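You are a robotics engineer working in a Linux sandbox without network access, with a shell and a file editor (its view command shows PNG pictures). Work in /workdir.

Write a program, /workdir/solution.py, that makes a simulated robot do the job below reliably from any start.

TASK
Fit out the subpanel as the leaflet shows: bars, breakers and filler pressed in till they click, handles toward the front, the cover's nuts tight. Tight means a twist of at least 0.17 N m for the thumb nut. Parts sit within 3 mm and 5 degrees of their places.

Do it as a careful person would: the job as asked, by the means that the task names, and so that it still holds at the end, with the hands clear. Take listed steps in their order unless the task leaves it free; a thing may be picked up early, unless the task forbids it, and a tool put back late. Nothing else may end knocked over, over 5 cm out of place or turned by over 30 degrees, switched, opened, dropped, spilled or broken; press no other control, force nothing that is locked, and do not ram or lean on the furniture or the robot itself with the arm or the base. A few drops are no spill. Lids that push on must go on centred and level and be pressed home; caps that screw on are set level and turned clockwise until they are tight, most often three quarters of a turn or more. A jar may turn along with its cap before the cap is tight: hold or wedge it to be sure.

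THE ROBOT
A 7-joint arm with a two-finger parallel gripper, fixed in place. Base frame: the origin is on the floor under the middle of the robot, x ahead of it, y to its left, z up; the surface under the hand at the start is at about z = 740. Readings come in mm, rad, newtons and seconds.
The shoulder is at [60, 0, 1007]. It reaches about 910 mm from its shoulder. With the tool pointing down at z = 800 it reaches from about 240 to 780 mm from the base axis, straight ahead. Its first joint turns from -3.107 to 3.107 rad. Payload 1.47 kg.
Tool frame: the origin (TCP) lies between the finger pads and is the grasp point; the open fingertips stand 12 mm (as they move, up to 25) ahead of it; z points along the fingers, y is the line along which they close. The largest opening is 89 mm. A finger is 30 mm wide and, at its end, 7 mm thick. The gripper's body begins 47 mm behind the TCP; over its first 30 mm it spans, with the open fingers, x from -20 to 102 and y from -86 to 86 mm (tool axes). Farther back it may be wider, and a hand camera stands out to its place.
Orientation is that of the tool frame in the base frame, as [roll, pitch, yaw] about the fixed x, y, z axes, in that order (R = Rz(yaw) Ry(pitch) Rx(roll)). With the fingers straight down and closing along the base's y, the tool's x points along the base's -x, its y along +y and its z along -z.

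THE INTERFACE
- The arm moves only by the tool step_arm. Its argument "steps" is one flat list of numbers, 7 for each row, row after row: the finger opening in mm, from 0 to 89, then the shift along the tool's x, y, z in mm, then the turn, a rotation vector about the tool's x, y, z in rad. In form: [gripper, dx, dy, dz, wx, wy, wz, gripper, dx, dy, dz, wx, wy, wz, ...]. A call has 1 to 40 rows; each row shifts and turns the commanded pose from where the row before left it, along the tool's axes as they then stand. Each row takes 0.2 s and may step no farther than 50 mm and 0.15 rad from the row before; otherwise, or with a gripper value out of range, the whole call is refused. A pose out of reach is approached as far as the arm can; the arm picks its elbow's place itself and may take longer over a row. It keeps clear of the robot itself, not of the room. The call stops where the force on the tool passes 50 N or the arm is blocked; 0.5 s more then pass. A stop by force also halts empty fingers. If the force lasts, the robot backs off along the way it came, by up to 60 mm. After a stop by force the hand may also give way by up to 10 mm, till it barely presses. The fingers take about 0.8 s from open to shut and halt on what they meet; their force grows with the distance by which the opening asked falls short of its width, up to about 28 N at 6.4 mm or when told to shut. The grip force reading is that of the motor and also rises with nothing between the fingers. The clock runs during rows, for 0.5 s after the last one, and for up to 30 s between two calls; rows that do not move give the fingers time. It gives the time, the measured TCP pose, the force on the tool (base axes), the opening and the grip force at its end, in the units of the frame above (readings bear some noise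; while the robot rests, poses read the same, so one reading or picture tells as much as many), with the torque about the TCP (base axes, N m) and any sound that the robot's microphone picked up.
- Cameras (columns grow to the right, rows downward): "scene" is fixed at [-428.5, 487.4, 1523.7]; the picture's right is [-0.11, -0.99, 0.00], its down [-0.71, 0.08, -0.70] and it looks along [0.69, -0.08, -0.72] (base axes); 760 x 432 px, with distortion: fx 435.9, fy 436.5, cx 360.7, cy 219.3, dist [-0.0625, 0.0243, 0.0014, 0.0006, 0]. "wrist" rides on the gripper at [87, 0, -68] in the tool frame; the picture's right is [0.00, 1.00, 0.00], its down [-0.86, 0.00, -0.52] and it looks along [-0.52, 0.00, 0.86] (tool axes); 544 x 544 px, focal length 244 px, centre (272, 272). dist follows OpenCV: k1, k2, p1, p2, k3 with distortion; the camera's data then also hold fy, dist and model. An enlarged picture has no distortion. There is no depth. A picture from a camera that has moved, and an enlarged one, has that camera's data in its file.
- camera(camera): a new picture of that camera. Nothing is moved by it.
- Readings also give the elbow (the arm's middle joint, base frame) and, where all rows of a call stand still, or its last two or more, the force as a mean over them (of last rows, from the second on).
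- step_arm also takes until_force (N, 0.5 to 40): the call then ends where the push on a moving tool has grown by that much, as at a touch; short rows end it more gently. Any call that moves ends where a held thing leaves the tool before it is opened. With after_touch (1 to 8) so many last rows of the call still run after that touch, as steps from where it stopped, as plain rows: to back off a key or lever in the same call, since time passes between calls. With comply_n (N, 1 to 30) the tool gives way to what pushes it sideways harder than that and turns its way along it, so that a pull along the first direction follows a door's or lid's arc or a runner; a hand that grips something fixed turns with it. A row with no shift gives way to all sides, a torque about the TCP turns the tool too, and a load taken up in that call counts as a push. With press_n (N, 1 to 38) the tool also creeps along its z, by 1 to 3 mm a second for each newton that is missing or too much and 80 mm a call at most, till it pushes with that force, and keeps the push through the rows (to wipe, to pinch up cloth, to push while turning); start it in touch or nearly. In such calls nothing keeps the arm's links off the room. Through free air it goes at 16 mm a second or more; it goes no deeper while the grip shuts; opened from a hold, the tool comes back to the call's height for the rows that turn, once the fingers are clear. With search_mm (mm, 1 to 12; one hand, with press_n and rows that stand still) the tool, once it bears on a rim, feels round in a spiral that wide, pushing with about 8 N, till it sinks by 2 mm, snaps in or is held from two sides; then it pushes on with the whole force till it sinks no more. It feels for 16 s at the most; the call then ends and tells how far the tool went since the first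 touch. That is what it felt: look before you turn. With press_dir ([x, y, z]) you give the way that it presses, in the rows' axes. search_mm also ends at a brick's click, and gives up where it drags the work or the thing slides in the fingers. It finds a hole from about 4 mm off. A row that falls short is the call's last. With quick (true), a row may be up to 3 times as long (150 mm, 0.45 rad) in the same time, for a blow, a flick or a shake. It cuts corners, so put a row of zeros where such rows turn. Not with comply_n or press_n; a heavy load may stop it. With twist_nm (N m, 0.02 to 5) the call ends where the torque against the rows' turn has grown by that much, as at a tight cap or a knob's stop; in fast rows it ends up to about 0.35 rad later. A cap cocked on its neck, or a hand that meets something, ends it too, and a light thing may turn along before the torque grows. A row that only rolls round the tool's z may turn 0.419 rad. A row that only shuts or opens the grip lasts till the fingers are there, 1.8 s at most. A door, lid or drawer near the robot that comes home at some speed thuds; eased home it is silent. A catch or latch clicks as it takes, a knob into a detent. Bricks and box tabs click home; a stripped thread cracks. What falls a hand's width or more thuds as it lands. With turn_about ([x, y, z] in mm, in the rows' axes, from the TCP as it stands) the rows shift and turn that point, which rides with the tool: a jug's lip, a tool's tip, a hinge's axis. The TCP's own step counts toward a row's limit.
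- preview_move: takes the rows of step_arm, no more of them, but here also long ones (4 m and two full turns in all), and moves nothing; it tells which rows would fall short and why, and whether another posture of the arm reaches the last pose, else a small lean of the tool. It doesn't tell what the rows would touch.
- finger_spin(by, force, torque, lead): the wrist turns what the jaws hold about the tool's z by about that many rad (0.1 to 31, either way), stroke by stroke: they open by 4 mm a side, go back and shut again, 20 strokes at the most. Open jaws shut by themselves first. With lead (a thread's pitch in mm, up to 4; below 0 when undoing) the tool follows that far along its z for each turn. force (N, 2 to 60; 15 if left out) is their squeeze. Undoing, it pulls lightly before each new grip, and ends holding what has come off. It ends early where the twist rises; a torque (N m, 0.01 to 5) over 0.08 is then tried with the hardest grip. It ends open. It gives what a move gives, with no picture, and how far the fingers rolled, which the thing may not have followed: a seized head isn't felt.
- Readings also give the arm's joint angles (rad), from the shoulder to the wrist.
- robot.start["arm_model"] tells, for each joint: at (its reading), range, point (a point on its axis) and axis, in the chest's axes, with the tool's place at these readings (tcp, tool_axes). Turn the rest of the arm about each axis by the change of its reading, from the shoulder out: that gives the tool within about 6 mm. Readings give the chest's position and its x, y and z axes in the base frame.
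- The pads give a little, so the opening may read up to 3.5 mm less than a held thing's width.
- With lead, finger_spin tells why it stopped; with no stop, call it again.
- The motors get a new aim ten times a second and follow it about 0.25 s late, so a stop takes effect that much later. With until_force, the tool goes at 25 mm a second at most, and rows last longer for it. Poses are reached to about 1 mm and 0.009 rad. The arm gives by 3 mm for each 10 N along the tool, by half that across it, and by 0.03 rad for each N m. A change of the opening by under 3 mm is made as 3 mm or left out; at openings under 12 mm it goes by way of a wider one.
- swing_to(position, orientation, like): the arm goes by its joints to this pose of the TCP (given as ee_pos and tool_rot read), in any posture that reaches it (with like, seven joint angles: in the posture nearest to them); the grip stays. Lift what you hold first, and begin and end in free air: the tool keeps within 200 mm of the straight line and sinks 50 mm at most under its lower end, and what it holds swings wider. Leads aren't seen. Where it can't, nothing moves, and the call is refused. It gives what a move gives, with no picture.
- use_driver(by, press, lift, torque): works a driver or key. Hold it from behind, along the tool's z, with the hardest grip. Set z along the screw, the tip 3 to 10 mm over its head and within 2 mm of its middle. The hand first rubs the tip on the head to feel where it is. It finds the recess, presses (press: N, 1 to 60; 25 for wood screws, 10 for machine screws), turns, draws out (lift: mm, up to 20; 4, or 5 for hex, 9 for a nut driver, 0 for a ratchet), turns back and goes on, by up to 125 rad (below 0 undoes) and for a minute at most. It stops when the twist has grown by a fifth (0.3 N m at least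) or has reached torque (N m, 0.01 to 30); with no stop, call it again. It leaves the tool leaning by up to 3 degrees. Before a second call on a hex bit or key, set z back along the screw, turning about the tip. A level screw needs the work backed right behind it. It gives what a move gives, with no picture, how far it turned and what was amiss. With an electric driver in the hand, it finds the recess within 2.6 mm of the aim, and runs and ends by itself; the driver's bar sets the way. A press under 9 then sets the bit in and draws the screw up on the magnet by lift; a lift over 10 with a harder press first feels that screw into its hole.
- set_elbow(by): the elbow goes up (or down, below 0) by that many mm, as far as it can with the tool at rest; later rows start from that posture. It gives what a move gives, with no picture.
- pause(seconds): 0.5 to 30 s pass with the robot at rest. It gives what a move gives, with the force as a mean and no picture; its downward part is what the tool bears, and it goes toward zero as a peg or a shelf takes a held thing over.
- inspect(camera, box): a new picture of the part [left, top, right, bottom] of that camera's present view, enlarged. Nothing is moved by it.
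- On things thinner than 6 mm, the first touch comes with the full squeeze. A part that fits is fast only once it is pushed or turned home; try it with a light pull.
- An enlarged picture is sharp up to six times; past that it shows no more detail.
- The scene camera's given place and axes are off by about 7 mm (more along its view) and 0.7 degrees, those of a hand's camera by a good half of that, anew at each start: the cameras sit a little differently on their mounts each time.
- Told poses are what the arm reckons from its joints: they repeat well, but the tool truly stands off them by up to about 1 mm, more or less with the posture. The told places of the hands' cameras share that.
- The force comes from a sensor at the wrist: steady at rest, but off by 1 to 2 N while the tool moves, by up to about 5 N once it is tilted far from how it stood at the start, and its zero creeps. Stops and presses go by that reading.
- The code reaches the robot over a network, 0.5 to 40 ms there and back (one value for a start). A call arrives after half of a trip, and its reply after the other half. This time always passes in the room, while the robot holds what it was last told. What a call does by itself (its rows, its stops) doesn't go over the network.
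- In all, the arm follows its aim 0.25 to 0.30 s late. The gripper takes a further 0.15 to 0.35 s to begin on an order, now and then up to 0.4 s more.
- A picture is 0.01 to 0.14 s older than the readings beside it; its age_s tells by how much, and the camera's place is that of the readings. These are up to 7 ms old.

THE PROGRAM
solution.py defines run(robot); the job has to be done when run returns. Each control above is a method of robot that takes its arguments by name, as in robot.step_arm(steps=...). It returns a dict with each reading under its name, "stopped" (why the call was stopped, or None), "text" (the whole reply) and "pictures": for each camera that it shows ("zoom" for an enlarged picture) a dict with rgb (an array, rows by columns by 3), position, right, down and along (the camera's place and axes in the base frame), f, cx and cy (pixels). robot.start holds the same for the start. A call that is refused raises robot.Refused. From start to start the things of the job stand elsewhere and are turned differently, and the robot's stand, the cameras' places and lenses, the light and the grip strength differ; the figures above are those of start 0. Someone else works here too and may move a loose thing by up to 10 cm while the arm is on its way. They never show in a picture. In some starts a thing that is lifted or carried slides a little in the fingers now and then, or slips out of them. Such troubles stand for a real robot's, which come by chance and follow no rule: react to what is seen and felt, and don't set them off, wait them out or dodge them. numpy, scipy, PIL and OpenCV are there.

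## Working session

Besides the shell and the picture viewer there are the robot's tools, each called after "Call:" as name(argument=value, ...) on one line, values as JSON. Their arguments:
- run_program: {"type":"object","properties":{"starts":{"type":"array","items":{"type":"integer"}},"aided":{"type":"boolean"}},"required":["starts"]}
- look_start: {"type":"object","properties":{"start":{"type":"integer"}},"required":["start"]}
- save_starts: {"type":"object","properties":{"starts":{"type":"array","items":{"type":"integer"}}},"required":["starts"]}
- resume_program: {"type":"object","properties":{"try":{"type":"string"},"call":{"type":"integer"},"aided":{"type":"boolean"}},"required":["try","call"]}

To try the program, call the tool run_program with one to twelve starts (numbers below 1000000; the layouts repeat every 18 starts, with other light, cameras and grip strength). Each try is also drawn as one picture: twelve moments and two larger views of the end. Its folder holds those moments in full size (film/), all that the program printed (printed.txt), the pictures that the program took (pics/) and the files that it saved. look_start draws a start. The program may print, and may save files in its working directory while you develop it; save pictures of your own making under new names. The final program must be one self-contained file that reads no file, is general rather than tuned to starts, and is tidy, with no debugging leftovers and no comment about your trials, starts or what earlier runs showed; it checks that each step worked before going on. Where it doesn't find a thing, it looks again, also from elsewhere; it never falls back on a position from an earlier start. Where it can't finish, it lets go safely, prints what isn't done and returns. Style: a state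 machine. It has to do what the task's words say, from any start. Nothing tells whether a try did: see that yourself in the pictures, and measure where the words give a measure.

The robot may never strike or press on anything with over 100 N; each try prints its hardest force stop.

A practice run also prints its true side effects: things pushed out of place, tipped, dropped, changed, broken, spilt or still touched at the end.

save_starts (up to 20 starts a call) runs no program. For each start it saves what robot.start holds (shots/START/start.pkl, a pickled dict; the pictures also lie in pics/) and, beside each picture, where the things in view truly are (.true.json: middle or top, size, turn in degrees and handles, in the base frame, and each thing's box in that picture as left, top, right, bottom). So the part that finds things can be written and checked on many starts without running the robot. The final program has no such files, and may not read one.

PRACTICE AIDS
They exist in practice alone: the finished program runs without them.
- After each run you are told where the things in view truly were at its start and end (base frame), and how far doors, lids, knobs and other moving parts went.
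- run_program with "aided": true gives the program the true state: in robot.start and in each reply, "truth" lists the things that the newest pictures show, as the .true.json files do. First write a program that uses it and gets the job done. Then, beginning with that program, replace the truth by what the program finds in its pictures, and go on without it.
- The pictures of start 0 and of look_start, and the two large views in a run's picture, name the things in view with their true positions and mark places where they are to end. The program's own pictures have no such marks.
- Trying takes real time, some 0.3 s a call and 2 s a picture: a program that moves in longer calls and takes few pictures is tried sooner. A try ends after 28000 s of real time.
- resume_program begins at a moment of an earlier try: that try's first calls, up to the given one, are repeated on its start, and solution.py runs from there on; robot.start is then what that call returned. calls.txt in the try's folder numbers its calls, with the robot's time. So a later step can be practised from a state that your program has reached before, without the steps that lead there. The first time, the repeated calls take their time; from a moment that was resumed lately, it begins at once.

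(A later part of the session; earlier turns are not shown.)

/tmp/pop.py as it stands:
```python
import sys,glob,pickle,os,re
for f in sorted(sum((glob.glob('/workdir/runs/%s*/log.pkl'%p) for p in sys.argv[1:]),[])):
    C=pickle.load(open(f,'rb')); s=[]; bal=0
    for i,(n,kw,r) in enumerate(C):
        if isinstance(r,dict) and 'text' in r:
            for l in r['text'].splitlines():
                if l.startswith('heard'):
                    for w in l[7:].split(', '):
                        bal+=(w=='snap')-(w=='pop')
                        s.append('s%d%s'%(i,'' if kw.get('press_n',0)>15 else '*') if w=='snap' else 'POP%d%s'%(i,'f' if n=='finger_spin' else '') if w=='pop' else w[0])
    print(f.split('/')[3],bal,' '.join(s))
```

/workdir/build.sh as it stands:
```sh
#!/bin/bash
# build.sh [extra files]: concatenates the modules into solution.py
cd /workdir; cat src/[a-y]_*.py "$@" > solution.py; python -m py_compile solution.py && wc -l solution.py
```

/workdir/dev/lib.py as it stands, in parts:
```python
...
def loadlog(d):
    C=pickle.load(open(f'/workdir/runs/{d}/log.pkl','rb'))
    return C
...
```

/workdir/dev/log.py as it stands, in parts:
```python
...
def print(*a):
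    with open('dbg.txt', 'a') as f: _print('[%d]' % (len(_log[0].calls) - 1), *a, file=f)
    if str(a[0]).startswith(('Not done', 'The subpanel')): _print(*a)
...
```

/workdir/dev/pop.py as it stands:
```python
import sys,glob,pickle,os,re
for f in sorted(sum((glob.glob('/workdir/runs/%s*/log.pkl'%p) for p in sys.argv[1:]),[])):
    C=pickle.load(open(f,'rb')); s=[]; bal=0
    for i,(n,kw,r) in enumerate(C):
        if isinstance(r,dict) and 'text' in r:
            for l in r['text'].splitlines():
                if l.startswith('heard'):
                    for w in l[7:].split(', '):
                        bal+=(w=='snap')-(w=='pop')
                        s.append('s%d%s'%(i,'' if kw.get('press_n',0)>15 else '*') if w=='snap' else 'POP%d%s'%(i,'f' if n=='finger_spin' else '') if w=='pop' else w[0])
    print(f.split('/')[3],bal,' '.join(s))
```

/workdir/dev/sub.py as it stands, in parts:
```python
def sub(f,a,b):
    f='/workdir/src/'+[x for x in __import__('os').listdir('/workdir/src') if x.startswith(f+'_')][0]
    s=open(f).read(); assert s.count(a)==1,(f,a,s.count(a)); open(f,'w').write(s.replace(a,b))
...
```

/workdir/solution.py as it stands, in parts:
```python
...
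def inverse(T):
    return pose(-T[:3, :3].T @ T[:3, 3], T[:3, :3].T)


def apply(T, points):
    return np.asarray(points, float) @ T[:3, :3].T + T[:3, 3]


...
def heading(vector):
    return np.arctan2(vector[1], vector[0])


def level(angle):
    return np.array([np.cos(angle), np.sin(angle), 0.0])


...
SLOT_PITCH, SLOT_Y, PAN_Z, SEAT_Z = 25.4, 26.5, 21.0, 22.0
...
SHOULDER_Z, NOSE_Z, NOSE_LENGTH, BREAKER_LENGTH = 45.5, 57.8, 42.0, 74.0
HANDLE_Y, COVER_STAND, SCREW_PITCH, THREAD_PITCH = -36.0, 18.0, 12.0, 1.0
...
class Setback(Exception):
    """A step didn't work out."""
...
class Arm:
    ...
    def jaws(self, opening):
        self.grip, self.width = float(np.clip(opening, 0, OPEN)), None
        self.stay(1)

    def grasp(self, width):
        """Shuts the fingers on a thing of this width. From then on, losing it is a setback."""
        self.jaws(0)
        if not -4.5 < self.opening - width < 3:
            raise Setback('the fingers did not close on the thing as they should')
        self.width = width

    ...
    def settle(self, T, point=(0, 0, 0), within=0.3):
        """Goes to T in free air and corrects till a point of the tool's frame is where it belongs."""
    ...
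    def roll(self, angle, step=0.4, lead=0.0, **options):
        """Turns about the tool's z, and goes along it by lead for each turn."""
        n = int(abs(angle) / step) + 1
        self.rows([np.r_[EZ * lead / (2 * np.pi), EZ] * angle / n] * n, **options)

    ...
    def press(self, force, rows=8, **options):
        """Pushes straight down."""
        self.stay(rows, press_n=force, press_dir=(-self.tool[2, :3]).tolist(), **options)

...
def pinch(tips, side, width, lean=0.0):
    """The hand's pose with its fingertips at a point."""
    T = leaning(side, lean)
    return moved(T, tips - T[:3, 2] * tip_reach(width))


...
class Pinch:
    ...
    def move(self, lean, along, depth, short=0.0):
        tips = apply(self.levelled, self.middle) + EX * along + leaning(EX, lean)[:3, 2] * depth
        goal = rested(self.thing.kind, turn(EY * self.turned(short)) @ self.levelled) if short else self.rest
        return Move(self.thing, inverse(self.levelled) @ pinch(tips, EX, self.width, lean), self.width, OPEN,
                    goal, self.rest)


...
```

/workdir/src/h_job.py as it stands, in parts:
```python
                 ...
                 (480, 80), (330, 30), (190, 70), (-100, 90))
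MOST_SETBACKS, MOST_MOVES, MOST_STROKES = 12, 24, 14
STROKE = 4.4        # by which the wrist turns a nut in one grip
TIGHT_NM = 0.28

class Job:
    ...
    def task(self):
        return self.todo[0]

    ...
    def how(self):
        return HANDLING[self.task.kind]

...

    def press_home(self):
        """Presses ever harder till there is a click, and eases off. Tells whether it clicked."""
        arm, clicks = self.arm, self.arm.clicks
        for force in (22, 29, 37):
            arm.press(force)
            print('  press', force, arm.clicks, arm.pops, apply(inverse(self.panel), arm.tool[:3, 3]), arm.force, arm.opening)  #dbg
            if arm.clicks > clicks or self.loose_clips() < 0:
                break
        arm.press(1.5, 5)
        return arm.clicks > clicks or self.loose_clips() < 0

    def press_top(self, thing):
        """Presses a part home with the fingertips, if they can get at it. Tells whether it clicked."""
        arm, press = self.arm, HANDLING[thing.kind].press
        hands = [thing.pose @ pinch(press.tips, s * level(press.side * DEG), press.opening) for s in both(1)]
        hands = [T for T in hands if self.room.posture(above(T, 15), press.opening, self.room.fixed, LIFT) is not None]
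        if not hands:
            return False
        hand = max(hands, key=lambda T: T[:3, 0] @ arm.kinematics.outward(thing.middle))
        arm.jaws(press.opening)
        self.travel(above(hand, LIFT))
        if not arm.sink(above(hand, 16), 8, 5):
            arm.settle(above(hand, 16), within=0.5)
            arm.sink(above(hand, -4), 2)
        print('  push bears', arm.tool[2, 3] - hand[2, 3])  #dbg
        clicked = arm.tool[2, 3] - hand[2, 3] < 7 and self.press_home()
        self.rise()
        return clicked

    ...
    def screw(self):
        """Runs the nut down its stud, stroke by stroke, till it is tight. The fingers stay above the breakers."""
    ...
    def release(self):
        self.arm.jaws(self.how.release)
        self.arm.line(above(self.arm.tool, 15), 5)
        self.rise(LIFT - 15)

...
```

```bash
cd /workdir; python - <<'E'
import sys; sys.path.insert(0,'/workdir/dev')
from lib import *
for run in ('024_start29','024_start28'):
    C=loadlog(run)
    for i,(n,kw,r) in enumerate(C):
        if n=='finger_spin':
            print(run,i,kw); print(r['text'] if not isinstance(r,str) else r); print()
E
grep -n 'nut' src/g_plan.py src/b_models.py; sed -n '/def screw/,/def release/p' /tmp/src_v5/h_job.py
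```

```text
024_start29 845 {'by': 15.707963267948966, 'force': 20, 'torque': 0.3, 'lead': 1.0}
time_s: 1623.9
ee_pos: [280.7, 596.8, 845.7]
tool_rot: [-3.13, 0.007, -1.845]
wrist_force: [0.0, -0.3, 1.1]
mean force: [-0.15, -0.35, 0.97]
moment: [0.06, 0.01, -0.01]
finger_gap: 37.7
finger_force: 0.1
joint angles: [1.424, 0.698, -0.279, 1.429, 0.195, 1.033, 2.953]
elbow: [106.7, 223.0, 1199.2]
chest position: [0.1, 0.1, 1006.9]
chest axes: [[1.0, 0.0, 0.0], [0.0, 1.0, 0.0], [0.0, 0.0, 1.0]]
fingers rolled: 15.708
strokes: 6

024_start29 848 {'by': 15.707963267948966, 'force': 20, 'torque': 0.3, 'lead': 1.0}
time_s: 1687.8
ee_pos: [280.0, 596.4, 843.3]
tool_rot: [-3.142, 0.003, -1.682]
wrist_force: [0.2, -0.2, 0.4]
mean force: [-0.04, -0.41, 0.48]
moment: [0.05, 0.04, -0.02]
finger_gap: 37.1
finger_force: 0.1
joint angles: [1.347, 0.693, -0.176, 1.429, 0.131, 1.03, 2.826]
elbow: [119.1, 219.0, 1200.1]
chest position: [0.1, 0.1, 1006.9]
chest axes: [[1.0, 0.0, 0.0], [0.0, 1.0, 0.0], [0.0, 0.0, 1.0]]
fingers rolled: 15.533
strokes: 6

024_start29 850 {'by': 15.707963267948966, 'force': 20, 'torque': 0.3, 'lead': 1.0}
time_s: 1735.6
ee_pos: [280.2, 596.6, 844.3]
tool_rot: [3.14, 0.0, 1.871]
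wrist_force: [-0.5, -0.3, 0.8]
mean force: [-0.28, -0.12, 0.55]
moment: [0.07, -0.06, 0.0]
finger_gap: 37.7
finger_force: 0.0
joint angles: [0.871, 0.744, 0.483, 1.415, -0.368, 1.07, -0.449]
elbow: [191.1, 194.1, 1191.0]
chest position: [0.1, 0.1, 1006.9]
chest axes: [[1.0, 0.0, 0.0], [0.0, 1.0, 0.0], [0.0, 0.0, 1.0]]
fingers rolled: 6.737
strokes: 5
stopped: the twist at the wrist rose to the torque asked for

024_start29 896 {'by': 15.707963267948966, 'force': 20, 'torque': 0.3, 'lead': 1.0}
time_s: 1853.5
ee_pos: [454.8, 422.0, 846.5]
tool_rot: [3.128, -0.005, -2.36]
wrist_force: [-0.6, 0.0, 0.6]
mean force: [-0.52, -0.19, 0.53]
moment: [0.01, -0.08, 0.0]
finger_gap: 37.7
finger_force: 0.1
joint angles: [1.077, 0.511, -0.309, 1.731, 0.204, 0.935, 3.044]
elbow: [162.9, 157.0, 1238.0]
chest position: [0.1, 0.1, 1006.9]
chest axes: [[1.0, 0.0, 0.0], [0.0, 1.0, 0.0], [0.0, 0.0, 1.0]]
fingers rolled: 15.708
strokes: 6

024_start29 899 {'by': 15.707963267948966, 'force': 20, 'torque': 0.3, 'lead': 1.0}
time_s: 1917.7
ee_pos: [454.8, 422.0, 842.9]
tool_rot: [3.127, 0.003, -2.019]
wrist_force: [-0.4, -0.2, 0.3]
mean force: [-0.47, -0.28, 0.42]
moment: [0.04, -0.06, -0.01]
finger_gap: 37.7
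finger_force: 0.0
joint angles: [0.984, 0.501, -0.197, 1.742, 0.138, 0.913, 2.745]
elbow: [172.0, 149.1, 1239.0]
chest position: [0.1, 0.1, 1006.9]
chest axes: [[1.0, 0.0, 0.0], [0.0, 1.0, 0.0], [0.0, 0.0, 1.0]]
fingers rolled: 15.359
strokes: 6

024_start29 902 {'by': 15.707963267948966, 'force': 20, 'torque': 0.3, 'lead': 1.0}
time_s: 1965.9
ee_pos: [454.4, 422.5, 842.2]
tool_rot: [3.129, -0.012, 1.216]
wrist_force: [-0.4, -0.3, 0.5]
mean force: [-0.53, -0.19, 0.43]
moment: [0.06, -0.05, 0.01]
finger_gap: 37.7
finger_force: 0.0
joint angles: [0.504, 0.511, 0.367, 1.761, -0.234, 0.894, -0.243]
elbow: [214.0, 106.1, 1238.1]
chest position: [0.1, 0.1, 1006.9]
chest axes: [[1.0, 0.0, 0.0], [0.0, 1.0, 0.0], [0.0, 0.0, 1.0]]
fingers rolled: 7.086
strokes: 5
stopped: the twist at the wrist rose to the torque asked for

024_start28 904 {'by': 15.707963267948966, 'force': 20, 'torque': 0.3, 'lead': 1.0}
time_s: 1703.7
ee_pos: [246.5, 490.4, 845.4]
tool_rot: [-3.141, -0.002, 1.306]
wrist_force: [0.6, -0.7, -0.7]
mean force: [0.84, -0.73, -0.65]
moment: [0.11, 0.06, 0.01]
finger_gap: 37.4
finger_force: 0.0
joint angles: [0.817, 0.358, 0.417, 1.984, -0.192, 0.836, 0.037]
elbow: [145.1, 121.9, 1265.1]
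chest position: [0.0, 0.1, 1007.1]
chest axes: [[1.0, 0.0, 0.0], [0.0, 1.0, 0.0], [0.0, 0.0, 1.0]]
fingers rolled: 15.708
strokes: 7

024_start28 907 {'by': 15.707963267948966, 'force': 20, 'torque': 0.3, 'lead': 1.0}
time_s: 1755.1
ee_pos: [246.4, 489.1, 845.0]
tool_rot: [3.137, 0.005, 1.656]
wrist_force: [-0.3, -2.4, -1.1]
moment: [0.05, 0.17, -0.01]
finger_gap: 24.1
finger_force: 28.8
joint angles: [0.709, 0.377, 0.538, 1.983, -0.262, 0.85, -0.265]
elbow: [156.1, 117.8, 1262.9]
chest position: [0.0, 0.1, 1007.1]
chest axes: [[1.0, 0.0, 0.0], [0.0, 1.0, 0.0], [0.0, 0.0, 1.0]]
fingers rolled: 9.076
strokes: 5
stopped: it has come off its thread and is still held

024_start28 964 {'by': 15.707963267948966, 'force': 20, 'torque': 0.3, 'lead': 1.0}
time_s: 1895.2
ee_pos: [245.8, 489.7, 846.1]
tool_rot: [-3.131, 0.012, 0.305]
wrist_force: [0.3, -0.8, -1.3]
mean force: [0.41, -0.64, -1.32]
moment: [0.11, 0.02, 0.0]
finger_gap: 37.4
finger_force: 0.1
joint angles: [0.923, 0.339, 0.298, 1.99, -0.112, 0.831, 0.976]
elbow: [135.0, 124.9, 1267.0]
chest position: [0.0, 0.1, 1007.1]
chest axes: [[1.0, 0.0, 0.0], [0.0, 1.0, 0.0], [0.0, 0.0, 1.0]]
fingers rolled: 13.16
strokes: 7
stopped: the twist at the wrist rose to the torque asked for

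024_start28 1006 {'by': 15.707963267948966, 'force': 20, 'torque': 0.3, 'lead': 1.0}
time_s: 2018.9
ee_pos: [420.3, 315.8, 846.4]
tool_rot: [3.138, 0.0, 0.784]
wrist_force: [0.3, -1.0, -1.1]
mean force: [0.28, -1.26, -1.28]
moment: [0.15, 0.03, 0.0]
finger_gap: 38.1
finger_force: 0.1
joint angles: [0.466, 0.202, 0.262, 2.173, -0.08, 0.775, -0.003]
elbow: [151.1, 61.1, 1283.9]
chest position: [0.0, 0.1, 1007.1]
chest axes: [[1.0, 0.0, 0.0], [0.0, 1.0, 0.0], [0.0, 0.0, 1.0]]
fingers rolled: 15.708
strokes: 7

024_start28 1008 {'by': 15.707963267948966, 'force': 20, 'torque': 0.3, 'lead': 1.0}
time_s: 2083.8
ee_pos: [420.3, 316.6, 845.0]
tool_rot: [3.131, -0.002, 0.779]
wrist_force: [0.3, -1.6, -1.2]
mean force: [0.04, -2.0, -0.95]
moment: [0.22, 0.02, 0.01]
finger_gap: 38.1
finger_force: 0.0
joint angles: [0.412, 0.208, 0.319, 2.175, -0.108, 0.77, 0.024]
elbow: [154.1, 59.1, 1282.8]
chest position: [0.0, 0.1, 1007.1]
chest axes: [[1.0, 0.0, 0.0], [0.0, 1.0, 0.0], [0.0, 0.0, 1.0]]
fingers rolled: 15.708
strokes: 7

024_start28 1011 {'by': 15.707963267948966, 'force': 20, 'torque': 0.3, 'lead': 1.0}
time_s: 2123.4
ee_pos: [420.6, 315.8, 843.0]
tool_rot: [-3.136, 0.005, 1.133]
wrist_force: [0.1, -1.0, -1.0]
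mean force: [0.37, -1.28, -1.02]
moment: [0.16, 0.0, 0.02]
finger_gap: 37.7
finger_force: 0.2
joint angles: [0.353, 0.222, 0.375, 2.168, -0.11, 0.778, -0.333]
elbow: [157.9, 57.1, 1281.9]
chest position: [0.0, 0.1, 1007.1]
chest axes: [[1.0, 0.0, 0.0], [0.0, 1.0, 0.0], [0.0, 0.0, 1.0]]
fingers rolled: 6.405
strokes: 5
stopped: the twist at the wrist rose to the torque asked for

src/g_plan.py:136:    'thumb nut': Handling((0, 0, 5), range(0, 360, 30), 24, 40, 31, range(0, 360, 30), bears=7.0),
src/g_plan.py:167:    Task('left thumb nut', 'thumb nut', (-STUD_X, STUD_Y, RIM_Z + 2)),
src/g_plan.py:168:    Task('right thumb nut', 'thumb nut', (STUD_X, STUD_Y, RIM_Z + 2)),
src/g_plan.py:213:    if kind == 'thumb nut':
src/g_plan.py:248:    if thing.kind == 'thumb nut':
src/b_models.py:44:def nut_shape():
src/b_models.py:96:    'thumb nut': nut_shape(),
    def screw(self):
        """Runs the nut down its stud till the twist shows that it is tight."""
        arm, height = self.arm, self.height()
        arm.width = None
        for _ in range(8):
            arm.call('finger_spin', by=5 * np.pi, force=20, torque=0.3, lead=THREAD_PITCH)
            print('  spin', self.height(), arm.force, arm.opening, arm.stopped, arm.joints)  #dbg
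            if arm.stopped:
                break
            arm.jaws(self.how.opening)
            height = max(0.5, height - 2.5 * THREAD_PITCH)
            tips = apply(self.move.goal, self.how.tips + EZ * height)
            arm.settle(pinch(tips, level(heading(arm.tool[:3, 0])), self.how.width), within=1)
        tight = 'torque' in str(arm.stopped)
        self.release()
        if not tight:
            raise Setback(f'the {self.task.name} did not come tight')
        return self.check

    def release(self):
```

```bash
cd /workdir; python - <<'E'
import sys; sys.path.insert(0,'/workdir/dev')
from lib import *
import glob,os,collections
C=loadlog('025_start27')
print([ (i,l) for i,(n,kw,r) in enumerate(C) if not isinstance(r,str) for l in r['text'].splitlines() if l.startswith('heard')])
E
python - <<'E'
import glob,re,collections
cnt=collections.defaultdict(collections.Counter)
for f in sorted(glob.glob('/workdir/runs/02[24]_*/dbg.txt')):
    kind=None;last=None
    for l in open(f):
        m=re.match(r'\[\d+\] plan (\w+ \w+)',l)
        if m: kind=m.group(1)
        m=re.match(r'\[\d+\]   press (\d+) (.{8})',l)
        if m: last=m.group(1)
        if 'Done' in l and last: cnt[kind][last]+=1; last=None
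for k,v in cnt.items(): print(k,dict(v))
E
sed -n 95,175p src/g_plan.py
```

```text
[]
terminal bar {'29': 30, '22': 5}
double breaker {'22': 1, '29': 16}
arc fault {'22': 33}
single breaker {'22': 27, '29': 4}
ground fault {'22': 16}
filler plate {'29': 9, '22': 6}
                yield T, joints


# ---------------------------------------------------------------- how the parts are handled

@dataclass
class Press:
    """Where the fingertips can press a part home, clear of its handle and button."""
    tips: tuple
    side: float = 90        # heading of the hand's camera, in degrees
    opening: float = 0


@dataclass
class Handling:
    """How a kind of part is held while it is fitted, in its own frame."""
    tips: tuple             # the point midway between the fingertips
    sides: tuple            # headings that the hand's camera may have, in degrees
    width: float            # of the part between the fingers
    opening: float          # of the fingers on their way to the part
    release: float          # of the fingers as they leave it in its seat
    yaws: tuple = (0,)      # turns that make no difference to the seated part, in degrees
    bears: float = 1.5      # how high over its seat it first bears when it is in line
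    press: Press = None     # for a part that clicks home
    leans: tuple = (0,)     # that the hand may have, in degrees
    pieces: tuple = (0,)    # the pieces by which it may be moved about


def breaker_handling(button):
    """Shut fingers press behind the handle; where a button sits there, open ones press astride the handle."""
    press = Press((0, -11, NOSE_Z), 0, 15) if button else Press((0, 10, NOSE_Z))
    return Handling((0, 0, SHOULDER_Z + 2), (0, 180), NOSE_LENGTH, 60, 52, press=press, pieces=(0, 1))


HANDLING = {
    'terminal bar': Handling((0, 0, 7.5), (0, 180), 10, 28, 18, (0, 180), press=Press((0, 0, 18), 0)),
    'double breaker': breaker_handling(button=False),
    'single breaker': breaker_handling(button=False),
    'arc fault breaker': breaker_handling(button=True),
    'ground fault breaker': breaker_handling(button=True),
    'panel cover': Handling((0, HANDLE_Y, 5), (0, 180), 8, 30, 26, leans=(0, -12, 12, -24, 24)),
    'thumb nut': Handling((0, 0, 5), range(0, 360, 30), 24, 40, 31, range(0, 360, 30), bears=7.0),
    'filler plate': Handling((0, 0, 13), (90, -90), 6, 20, 13, (0, 180), 2.0, Press((0, 0, 19.6)), pieces=(0, 1, 2)),
}


@dataclass
class Task:
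    """A part and its seat in the panel frame. The fingers are wider than a breaker, so they
    hold it aside, away from a neighbour; one that is hemmed in on both sides is let go early."""
    name: str
    kind: str
    seat: tuple
    aside: float = 0.0
    hemmed_in: bool = False


def breaker_task(kind, *slots, **options):
    name = f"{kind} in slot {'-'.join(map(str, slots))}"
    return Task(name, kind, (slot_x(np.mean(slots)), SLOT_Y, SEAT_Z), **options)


TASKS = [
    Task('left terminal bar', 'terminal bar', (-HOLDER_X, HOLDER_Y, SEAT_Z)),
    Task('right terminal bar', 'terminal bar', (HOLDER_X, HOLDER_Y, SEAT_Z)),
    breaker_task('double breaker', 1, 2),
    breaker_task('arc fault breaker', 3, aside=4.5),
    breaker_task('arc fault breaker', 7),
    breaker_task('single breaker', 4, aside=4.5),
    breaker_task('ground fault breaker', 5, aside=4.5),
    breaker_task('single breaker', 6, hemmed_in=True),
    Task('cover', 'panel cover', (0, 0, RIM_Z)),
    Task('left thumb nut', 'thumb nut', (-STUD_X, STUD_Y, RIM_Z + 2)),
    Task('right thumb nut', 'thumb nut', (STUD_X, STUD_Y, RIM_Z + 2)),
    Task('filler in slot 8', 'filler plate', (slot_x(8), SLOT_Y, RIM_Z - 3)),
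]


# ---------------------------------------------------------------- planning a move

@dataclass
```

```bash
cd /workdir; cat dev/sub.py; python - <<'E'
import sys; sys.path.insert(0,'dev')
from sub import sub
s=open('src/h_job.py').read()
a=s.index('    def screw(self):'); b=s.index('    def release(self):')
s=s[:a]+'''    def screw(self):
        """Runs the nut down its stud, stroke by stroke, and once it is snug, turns it slowly till it is tight.
        Between strokes the fingers open only a little, and stay above the breakers."""
        arm, width, snug = self.arm, self.how.width, False
        tips = apply(self.panel, (*self.task.seat[:2], SEAT_Z + NOSE_Z + 1.3))
        for _ in range(MOST_STROKES):
            if snug:
                arm.roll(1.5, 0.04, THREAD_PITCH, twist_nm=TIGHT_NM)
            else:
                arm.roll(max(STROKE / 2 - arm.joints[6], 0.1), 0.15, THREAD_PITCH, twist_nm=SNUG_NM)
            print('  stroke', snug, apply(inverse(self.move.goal), arm.tool[:3, 3]), arm.force, arm.moment[2], arm.opening, arm.joints[6], arm.stopped and arm.stopped[:60])  #dbg
            twisted = 'torque' in str(arm.stopped)
            if snug and twisted:
                return self.let_go
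            snug = twisted
            arm.jaws(width + 7)
            arm.roll(-STROKE / 2 - arm.joints[6])
            arm.settle(pinch(tips, level(heading(arm.tool[:3, 0])), width), within=0.7)
            arm.grasp(width)
        self.release()
        raise Setback(f'the {self.task.name} did not come tight')

'''+s[b:]
open('src/h_job.py','w').write(s)
sub('h','TIGHT_NM = 0.28','SNUG_NM, TIGHT_NM = 0.1, 0.3')
sub('h','MOST_SETBACKS, MOST_MOVES, MOST_STROKES = 12, 24, 14','MOST_SETBACKS, MOST_MOVES, MOST_STROKES = 12, 24, 16')
sub('h','for force in (22, 29, 37):','for force in forces:')
sub('h','def press_home(self):','def press_home(self, forces=PRESS_FORCES):')
sub('h','< 7 and self.press_home()','< 7 and self.press_home(press.forces)')
sub('g','''@dataclass
class Press:''','''PRESS_FORCES = (22, 29, 37)


@dataclass
class Press:''')
sub('g','''    opening: float = 0

''','''    opening: float = 0
    forces: tuple = PRESS_FORCES

''')
sub('g','Press((0, -11, NOSE_Z), 0, 15)','Press((0, -11, NOSE_Z), 0, 15, (22, 26))')
E
python dev/mkres.py 024_start27 9; ./build.sh dev/log.py /tmp/res.py; python -m py_compile solution.py; tail -4 solution.py
```

```text
def sub(f,a,b):
    f='/workdir/src/'+[x for x in __import__('os').listdir('/workdir/src') if x.startswith(f+'_')][0]
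    s=open(f).read(); assert s.count(a)==1,(f,a,s.count(a)); open(f,'w').write(s.replace(a,b))
def between(f,a,b,new):
    f='/workdir/src/'+[x for x in __import__('os').listdir('/workdir/src') if x.startswith(f+'_')][0]
    s=open(f).read(); assert s.count(a)==1,(f,a,s.count(a)); i=s.index(a); j=s.index(b,i+1) if b else len(s); open(f,'w').write(s[:i]+new+s[j:])
resume at 785
2419 solution.py
    j.find_box = j.survey
    
    j.run()
_run = _resume
```

Call:
resume_program(try="024_start27", call=785)

```text
start 27: the program ran to its end; ended at 2063 s after 296 calls; force stops 0; side effects: none; picture: runs/026_start27/film.png
truly, at the start (base frame, mm): panel cover middle [617.0, 410.0, 769.0], turned 12.0 degrees; terminal bar middle [445.0, 208.0, 745.0], turned 45.0 degrees; terminal bar middle [472.0, 56.0, 745.0], turned -87.0 degrees; double breaker middle [729.0, -232.0, 774.0], turned -98.0 degrees; arc fault breaker middle [594.0, -55.0, 774.0], turned -88.0 degrees; single breaker middle [748.0, -140.0, 774.0], turned -92.0 degrees; ground fault breaker middle [579.0, -249.0, 774.0], turned -64.0 degrees; single breaker middle [610.0, -130.0, 774.0], turned -59.0 degrees; arc fault breaker middle [745.0, -49.0, 774.0], turned -106.0 degrees; filler plate middle [445.0, -176.0, 750.0], turned -14.0 degrees; thumb nut middle [464.0, -27.0, 747.0], turned -73.0 degrees; thumb nut middle [532.0, -177.0, 747.0], turned -155.0 degrees
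truly, at the end (base frame, mm): panel cover middle [630.0, 150.0, 821.0], turned -90.0 degrees; double breaker middle [656.0, 226.0, 796.0], turned -90.0 degrees; arc fault breaker middle [656.0, 189.0, 796.0], turned -90.0 degrees; single breaker middle [656.0, 112.0, 796.0], turned -90.0 degrees; ground fault breaker middle [656.0, 138.0, 796.0], turned -90.0 degrees; single breaker middle [656.0, 163.0, 796.0], turned -90.0 degrees; arc fault breaker middle [656.0, 87.0, 796.0], turned -90.0 degrees; filler plate middle [655.0, 60.0, 817.0], turned 90.0 degrees; thumb nut middle [620.0, 273.0, 819.0], turned -53.0 degrees; thumb nut middle [620.0, 27.0, 819.0], turned -141.0 degrees; subpanel leaflet middle [921.0, 251.0, 873.0], turned -93.0 degrees
The subpanel is fitted out.
cpu 5 calls 297 pics 39
```

```bash
cd /workdir; cat runs/026_start27/dbg.txt | cut -c1-200; python dev/pop.py 026; cat runs/026_start27/printed.txt | tail; ls runs/026_start27 | head -30
```

```text
[43] survey 9 2 3 of 3 []
[50] study thumb nut [0. 0. 1.] [ 0.12  0.24 -0.27] 0.72 [0.6]
[50] plan thumb nut final from [ 176.92 -165.16    6.88] lean [0, 0] 24 40 False
[53]   hover [ 0.05 -0.07  0.05] 0.73 74 [-0.12 -0.07  0.06  2.42  0.    0.79  0.07]
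[57]   take [-0.17  0.42 -0.46] [-3.61  4.99 -6.35] 24.8 [-0.3 -0.2  0.6] [-0.12  0.18  0.05  2.48 -0.01  0.48  0.09]
[58]   inland [ 60.11 -12.98  -0.  ]
[59]   carry 106 2 [ 0.5  0.5 -0.  -0.7 -0.   0.2 -0.1]
[63]   slide -0.3
[65]   line [ 0.06  0.03 18.88] [ 0.3 -0.2 -0.1] [ 0.3 -0.1 -0.4]
[66]   bears [ 0.55 -0.7   5.78] [ 0.4 -0.2  0.5] 8
[67]   stroke False [ 0.41 -1.   35.44] [-1.3 -3.1  0.9] 0.05 24.8 2.035 None
[76]   stroke False [ 0.64 -0.99 34.44] [-1.6 -3.1  0.2] 0.04 24.8 1.906 None
[83]   stroke False [ 0.76 -1.61 34.14] [ 0.7 -3.  -0.1] 0.05 24.8 1.883 None
[87]   stroke False [ 0.95 -1.73 34.14] [ 0.2 -2.8  0.4] 0.05 24.8 1.901 None
[96]   stroke False [ 0.72 -0.94 34.04] [-3.3 -1.9  0.1] 0.06 24.8 1.883 None
[105]   stroke False [ 0.6  -1.12 33.74] [-1.2 -2.9  0.1] 0.03 23.9 1.899 None
[112]   stroke False [ 0.19 -1.01 34.14] [-1.4 -2.6  0.8] 0.05 24.5 1.887 None
[121]   stroke False [ 0.4  -0.78 33.44] [-1.5 -2.6 -0.1] 0.05 24.8 1.887 None
[125]   stroke False [ 0.79 -1.25 33.84] [-2.8 -3.4  0.3] 0.06 24.8 1.895 None
[130]   stroke False [ 0.98 -0.79 33.94] [ 0.1 -1.1  0. ] -0.06 24.8 0.63 stopped in row 20: the torque grew by the amount asked; the 
[138]   stroke True [-0.01 -0.67 33.94] [-1.2 -0.9  0.1] -0.1 24.8 -1.676 stopped in row 9: the torque grew by the amount asked; the c
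[154]   check [ 0.34 -1.28 -0.12] 0.65 319
[154] Done: left thumb nut
[161] study thumb nut [0. 0. 1.] [ 0.01  0.02 -0.52] 0.7 [0.6]
[161] plan thumb nut final from [327.63 -97.43   6.63] lean [0, 0] 24 40 False
[164]   hover [0.19 0.12 0.06] 0.71 82 [-0.38  0.23  0.02  2.05 -0.01  0.86  0.25]
[168]   take [ 0.18  0.09 -0.32] [0.62 7.   7.52] 24.8 [-0.2 -0.1  0.6] [-0.38  0.43  0.02  2.1  -0.01  0.62  0.24]
[169]   carry 84 2 [ 0.4  0.1 -0.  -0.3 -0.   0.1 -0.2]
[173]   slide -0.6
[178]   line [ 0.53 -0.02 17.74] [0.1 0.2 0.2] [0.  0.3 0.2]
[179]   bears [0.43 1.08 5.64] [0.  0.5 0.8] 8
[180]   stroke False [ 0.15  0.93 35.44] [0.  2.6 0.2] 0.05 24.8 2.059 None
[185]   stroke False [ 0.05  1.43 34.04] [0.3 2.8 0. ] 0.04 24.8 1.951 None
[190]   stroke False [ 0.55  2.23 34.24] [2.6 2.9 0. ] 0.06 24.8 1.95 None
[194]   stroke False [ 0.35  1.53 34.74] [ 1.4  3.4 -0.1] 0.05 24.8 1.944 None
[198]   stroke False [ 0.55  2.23 34.24] [0.2 3.7 0.3] 0.04 24.8 1.939 None
[202]   stroke False [ 0.85  2.13 34.44] [0.8 3.5 0.2] 0.03 24.8 1.951 None
[206]   stroke False [ 0.75  2.43 34.84] [1.4 4.1 0.1] 0.06 24.8 1.946 None
[213]   stroke False [ 0.55  1.93 33.44] [2.2 2.9 0.2] 0.03 24.8 1.939 None
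[217]   stroke False [ 0.45  1.63 33.34] [1.7 3.  0. ] 0.04 24.5 1.943 None
[223]   stroke False [-0.65  1.13 33.94] [-1.1  1.   0.2] -0.03 23.9 0.377 stopped in row 18: the torque grew by the amount asked; the 
[232]   stroke True [ 0.35  0.33 34.94] [2.2 0.9 0.2] -0.07 24.5 -1.773 stopped in row 9: the torque grew by the amount asked; the c
[248]   check [ 0.07  1.16 -0.17] 0.63 280
[248] Done: right thumb nut
[255] study filler plate [0. 0. 1.] [-0.22  0.4  -0.7 ] 0.55 [0.9]
[255] plan filler plate final from [ 325.82 -184.65    9.08] lean [0, 0] 6 20 False
[258]   hover [ 0.24 -0.08 -0.08] 0.75 127 [-0.33 -0.03 -0.1   2.35 -0.    0.82  1.39]
[265]   take [ 0.29 -0.52 -0.22] [-5.61 -3.98  6.46] 5.9 [-0.1 -0.4  0.1] [-0.41  0.2  -0.01  2.43 -0.    0.51  1.38]
[266]   inland [79.41  0.94 -0.  ]
[267]   carry 106 2 [ 0.5  0.3  0.  -0.5  0.   0.1 -1.4]
[271]   slide 1.0
[276]   line [ 0.27  0.74 17.9 ] [-0.1  0.3  0.2] [-0.1  0.1  0.1]
[277]   bears [0.87 0.04 1.7 ] [-0.4 -0.4  0.2] 8
[278]   press 22 8 0 [ 87.99  25.46 105.14] [-15.   -1.   21.4] 5.9
[279]   press 29 9 0 [ 89.89  24.96 104.14] [-20.1  -3.6  28.2] 5.9
[296]   check [-1.04 -1.25 -0.94] 0.5 419
[296] Done: filler in slot 8
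[296] The subpanel is fitted out.
026_start27 1 s279
The subpanel is fitted out.
cpu 5 calls 297 pics 39
calls.txt
dbg.txt
film
film.png
log.pkl
pics
plan161.pkl
plan255.pkl
plan50.pkl
printed.txt
ref15.pkl
solution.py
```

View /workdir/runs/026_start27/film.png

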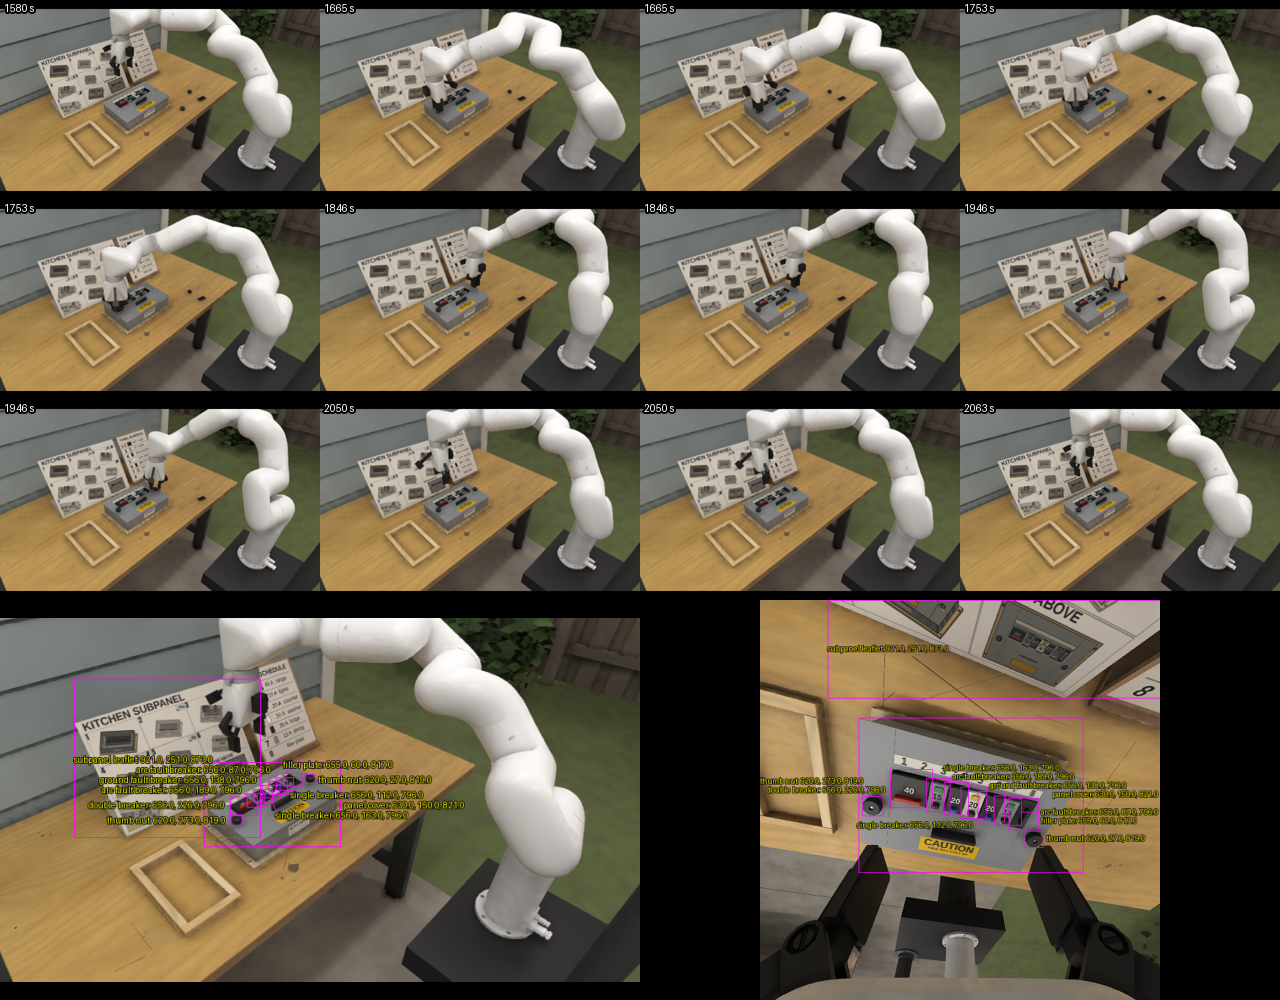

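```bash
cd /workdir; grep -n . runs/026_start27/calls.txt | sed -n '918,930p' | cut -c1-150; cat > solution.py <<'E'
import numpy as np
def run(robot):
    s=robot.step_arm
    r=s(steps=[31,0,0,0,0,0,0]); r=s(steps=[31,0,0,0,0,0,0]*2); print('idle',r['moment'])
    r=s(steps=[0,0,0,0,0,0,0]); print('grip',r['moment'],r['tool_rot'][2])
    y0=r['tool_rot'][2]
    for i in range(50):
        d=0.02 if i<20 else 0.06
        r=s(steps=[0,0,0,0,0,0,d/3]*3)
        print(i,round((y0-r['tool_rot'][2]+np.pi)%(2*np.pi)-np.pi,3),r['moment'][2],r['finger_gap'],[l for l in r['text'].splitlines() if l.startswith('heard')])
    s(steps=[31,0,0,0,0,0,0]); s(steps=[31,0,0,-30,0,0,0])
E
```

```text
918:918 1791.2 s step_arm
919:919 1792.0 s step_arm
920:920 1792.7 s step_arm
921:921 1793.5 s step_arm
922:922 1794.7 s step_arm
923:923 1799.2 s step_arm
924:924 1800.6 s step_arm
925:925 1801.9 s step_arm
926:926 1803.1 s step_arm
927:927 1805.1 s step_arm
928:928 1806.7 s swing_to
929:929 1807.7 s pause
930:930 1807.8 s inspect
```

Call:
resume_program(try="026_start27", call=923)

```text
start 27: the program ran to its end; ended at 1863 s after 55 calls; force stops 0; side effects: none; picture: runs/027_start27/film.png
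truly, at the start (base frame, mm): panel cover middle [617.0, 410.0, 769.0], turned 12.0 degrees; terminal bar middle [445.0, 208.0, 745.0], turned 45.0 degrees; terminal bar middle [472.0, 56.0, 745.0], turned -87.0 degrees; double breaker middle [729.0, -232.0, 774.0], turned -98.0 degrees; arc fault breaker middle [594.0, -55.0, 774.0], turned -88.0 degrees; single breaker middle [748.0, -140.0, 774.0], turned -92.0 degrees; ground fault breaker middle [579.0, -249.0, 774.0], turned -64.0 degrees; single breaker middle [610.0, -130.0, 774.0], turned -59.0 degrees; arc fault breaker middle [745.0, -49.0, 774.0], turned -106.0 degrees; filler plate middle [445.0, -176.0, 750.0], turned -14.0 degrees; thumb nut middle [464.0, -27.0, 747.0], turned -73.0 degrees; thumb nut middle [532.0, -177.0, 747.0], turned -155.0 degrees
truly, at the end (base frame, mm): panel cover middle [630.0, 150.0, 821.0], turned -90.0 degrees; double breaker middle [656.0, 226.0, 796.0], turned -90.0 degrees; arc fault breaker middle [656.0, 189.0, 796.0], turned -90.0 degrees; single breaker middle [656.0, 112.0, 796.0], turned -90.0 degrees; ground fault breaker middle [656.0, 138.0, 796.0], turned -90.0 degrees; single breaker middle [656.0, 163.0, 796.0], turned -90.0 degrees; arc fault breaker middle [656.0, 87.0, 796.0], turned -90.0 degrees; filler plate middle [445.0, -176.0, 750.0], turned -14.0 degrees; thumb nut middle [620.0, 273.0, 819.0], turned -71.0 degrees; thumb nut middle [532.0, -177.0, 747.0], turned -155.0 degrees; subpanel leaflet middle [921.0, 251.0, 873.0], turned -93.0 degrees
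idle [0.01, -0.01, 0.02]
grip [0.13, -0.21, 0.07] 2.309
0 0.011 0.23 24.8 []
1 0.031 0.29 24.8 []
2 0.051 0.28 24.8 []
3 0.068 0.26 24.8 []
4 0.091 0.32 24.8 []
5 0.11 0.29 24.8 []
6 0.129 0.28 24.8 []
7 0.148 0.29 24.8 []
8 0.169 0.24 24.8 []
9 0.19 0.25 24.8 []
10 0.211 0.24 24.8 []
11 0.234 0.27 24.8 []
12 0.248 0.22 24.8 []
13 0.272 0.22 24.8 []
14 0.295 0.2 24.8 []
15 0.31 0.21 24.8 []
16 0.335 0.18 24.8 []
17 0.353 0.21 24.8 []
18 0.37 0.19 24.8 []
19 0.389 0.12 24.5 []
20 0.455 0.22 24.5 []
21 0.506 0.3 23.9 []
22 0.565 0.44 24.5 []
23 0.625 0.34 24.5 []
24 0.688 0.35 24.8 []
25 0.745 0.31 24.8 []
26 0.807 0.3 24.8 []
27 0.869 0.26 24.8 []
28 0.932 0.23 24.8 []
29 0.995 0.16 24.8 []
30 1.053 0.18 24.5 []
31 1.11 0.22 23.9 []
32 1.171 0.33 24.5 []
33 1.225 0.41 24.5 []
34 1.293 0.35 24.8 []
35 1.351 0.29 24.8 []
36 1.414 0.3 24.8 []
37 1.471 0.21 24.8 []
38 1.536 0.18 24.8 []
39 1.599 0.09 24.5 []
40 1.654 0.14 24.5 []
41 1.709 0.3 24.5 []
42 1.77 0.33 24.5 []
43 1.833 0.31 24.8 []
44 1.895 0.29 24.8 []
45 1.958 0.3 24.8 []
46 2.019 0.25 24.8 []
47 2.075 0.2 24.8 []
48 2.142 0.13 24.5 []
49 2.197 0.19 24.5 []
```

```bash
cd /workdir; python - <<'E'
import sys; sys.path.insert(0,'/workdir/dev')
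from lib import *
import glob,os
for d in sorted(glob.glob('runs/02[24]_*')):
    if not os.path.exists(d+'/log.pkl'): continue
    C=loadlog(os.path.basename(d))
    f=[r['finger_force'] for n,kw,r in C if isinstance(r,dict) and 'finger_force' in r and n=='step_arm' and kw['steps'][0]==0 and r['finger_gap']>20]
    print(d,np.median(f),[ (r['stopped'] or '')[:30] for n,kw,r in C if n=='finger_spin' and isinstance(r,dict) and r['stopped']])
    del C
E
```

```text
runs/022_start0 27.8 ['it has come off its thread and', 'the twist at the wrist rose to', 'the twist at the wrist rose to']
runs/022_start13 27.8 ['it has come off its thread and', 'the twist at the wrist rose to', 'the twist at the wrist rose to']
runs/022_start14 27.7 []
runs/022_start15 27.7 ['it has come off its thread and', 'the twist at the wrist rose to', 'the twist at the wrist rose to']
runs/022_start16 27.8 ['it has come off its thread and', 'the twist at the wrist rose to', 'the twist at the wrist rose to']
runs/022_start17 27.8 ['the twist at the wrist rose to', 'the twist at the wrist rose to']
runs/022_start4 27.8 ['the twist at the wrist rose to', 'the twist at the wrist rose to']
runs/022_start8 27.7 ['the twist at the wrist rose to', 'the twist at the wrist rose to']
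runs/024_start18 27.7 ['it has come off its thread and', 'the twist at the wrist rose to', 'the twist at the wrist rose to']
runs/024_start19 27.7 ['it has come off its thread and', 'it has come off its thread and', 'it has come off its thread and', 'the twist at the wrist rose to', 'the twist at the wrist rose to']
runs/024_start20 27.8 ['it has come off its thread and', 'the twist at the wrist rose to', 'the twist at the wrist rose to']
runs/024_start23 27.7 ['it has come off its thread and', 'the grip shut on nothing', 'the twist at the wrist rose to', 'the twist at the wrist rose to']
runs/024_start25 27.7 ['the twist at the wrist rose to', 'the twist at the wrist rose to']
runs/024_start27 27.8 ['the grip shut on nothing', 'the grip shut on nothing', 'the twist at the wrist rose to', 'the twist at the wrist rose to']
runs/024_start28 27.8 ['it has come off its thread and', 'the twist at the wrist rose to', 'the twist at the wrist rose to']
runs/024_start29 27.7 ['the twist at the wrist rose to', 'the twist at the wrist rose to']
```

```bash
cd /workdir; python - <<'E'
import sys; sys.path.insert(0,'dev')
from sub import sub
sub('h','SNUG_NM, TIGHT_NM = 0.1, 0.3','SNUG_NM, TIGHT_NM = 0.1, 0.27')
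sub('h','''        arm, width, snug = self.arm, self.how.width, False
''','''        arm, width, snug, idle = self.arm, self.how.width, False, 0.0
''')
sub('h','twist_nm=TIGHT_NM)','twist_nm=max(TIGHT_NM - (arm.moment[2] - idle), 0.05))')
sub('h','''within=0.7)
            arm.grasp(width)''','''within=0.7)
            idle = arm.moment[2]
            arm.grasp(width)''')
E
./build.sh dev/log.py; python -m py_compile solution.py; cp -r src /tmp/src_v6
```

```text
2399 solution.py
```

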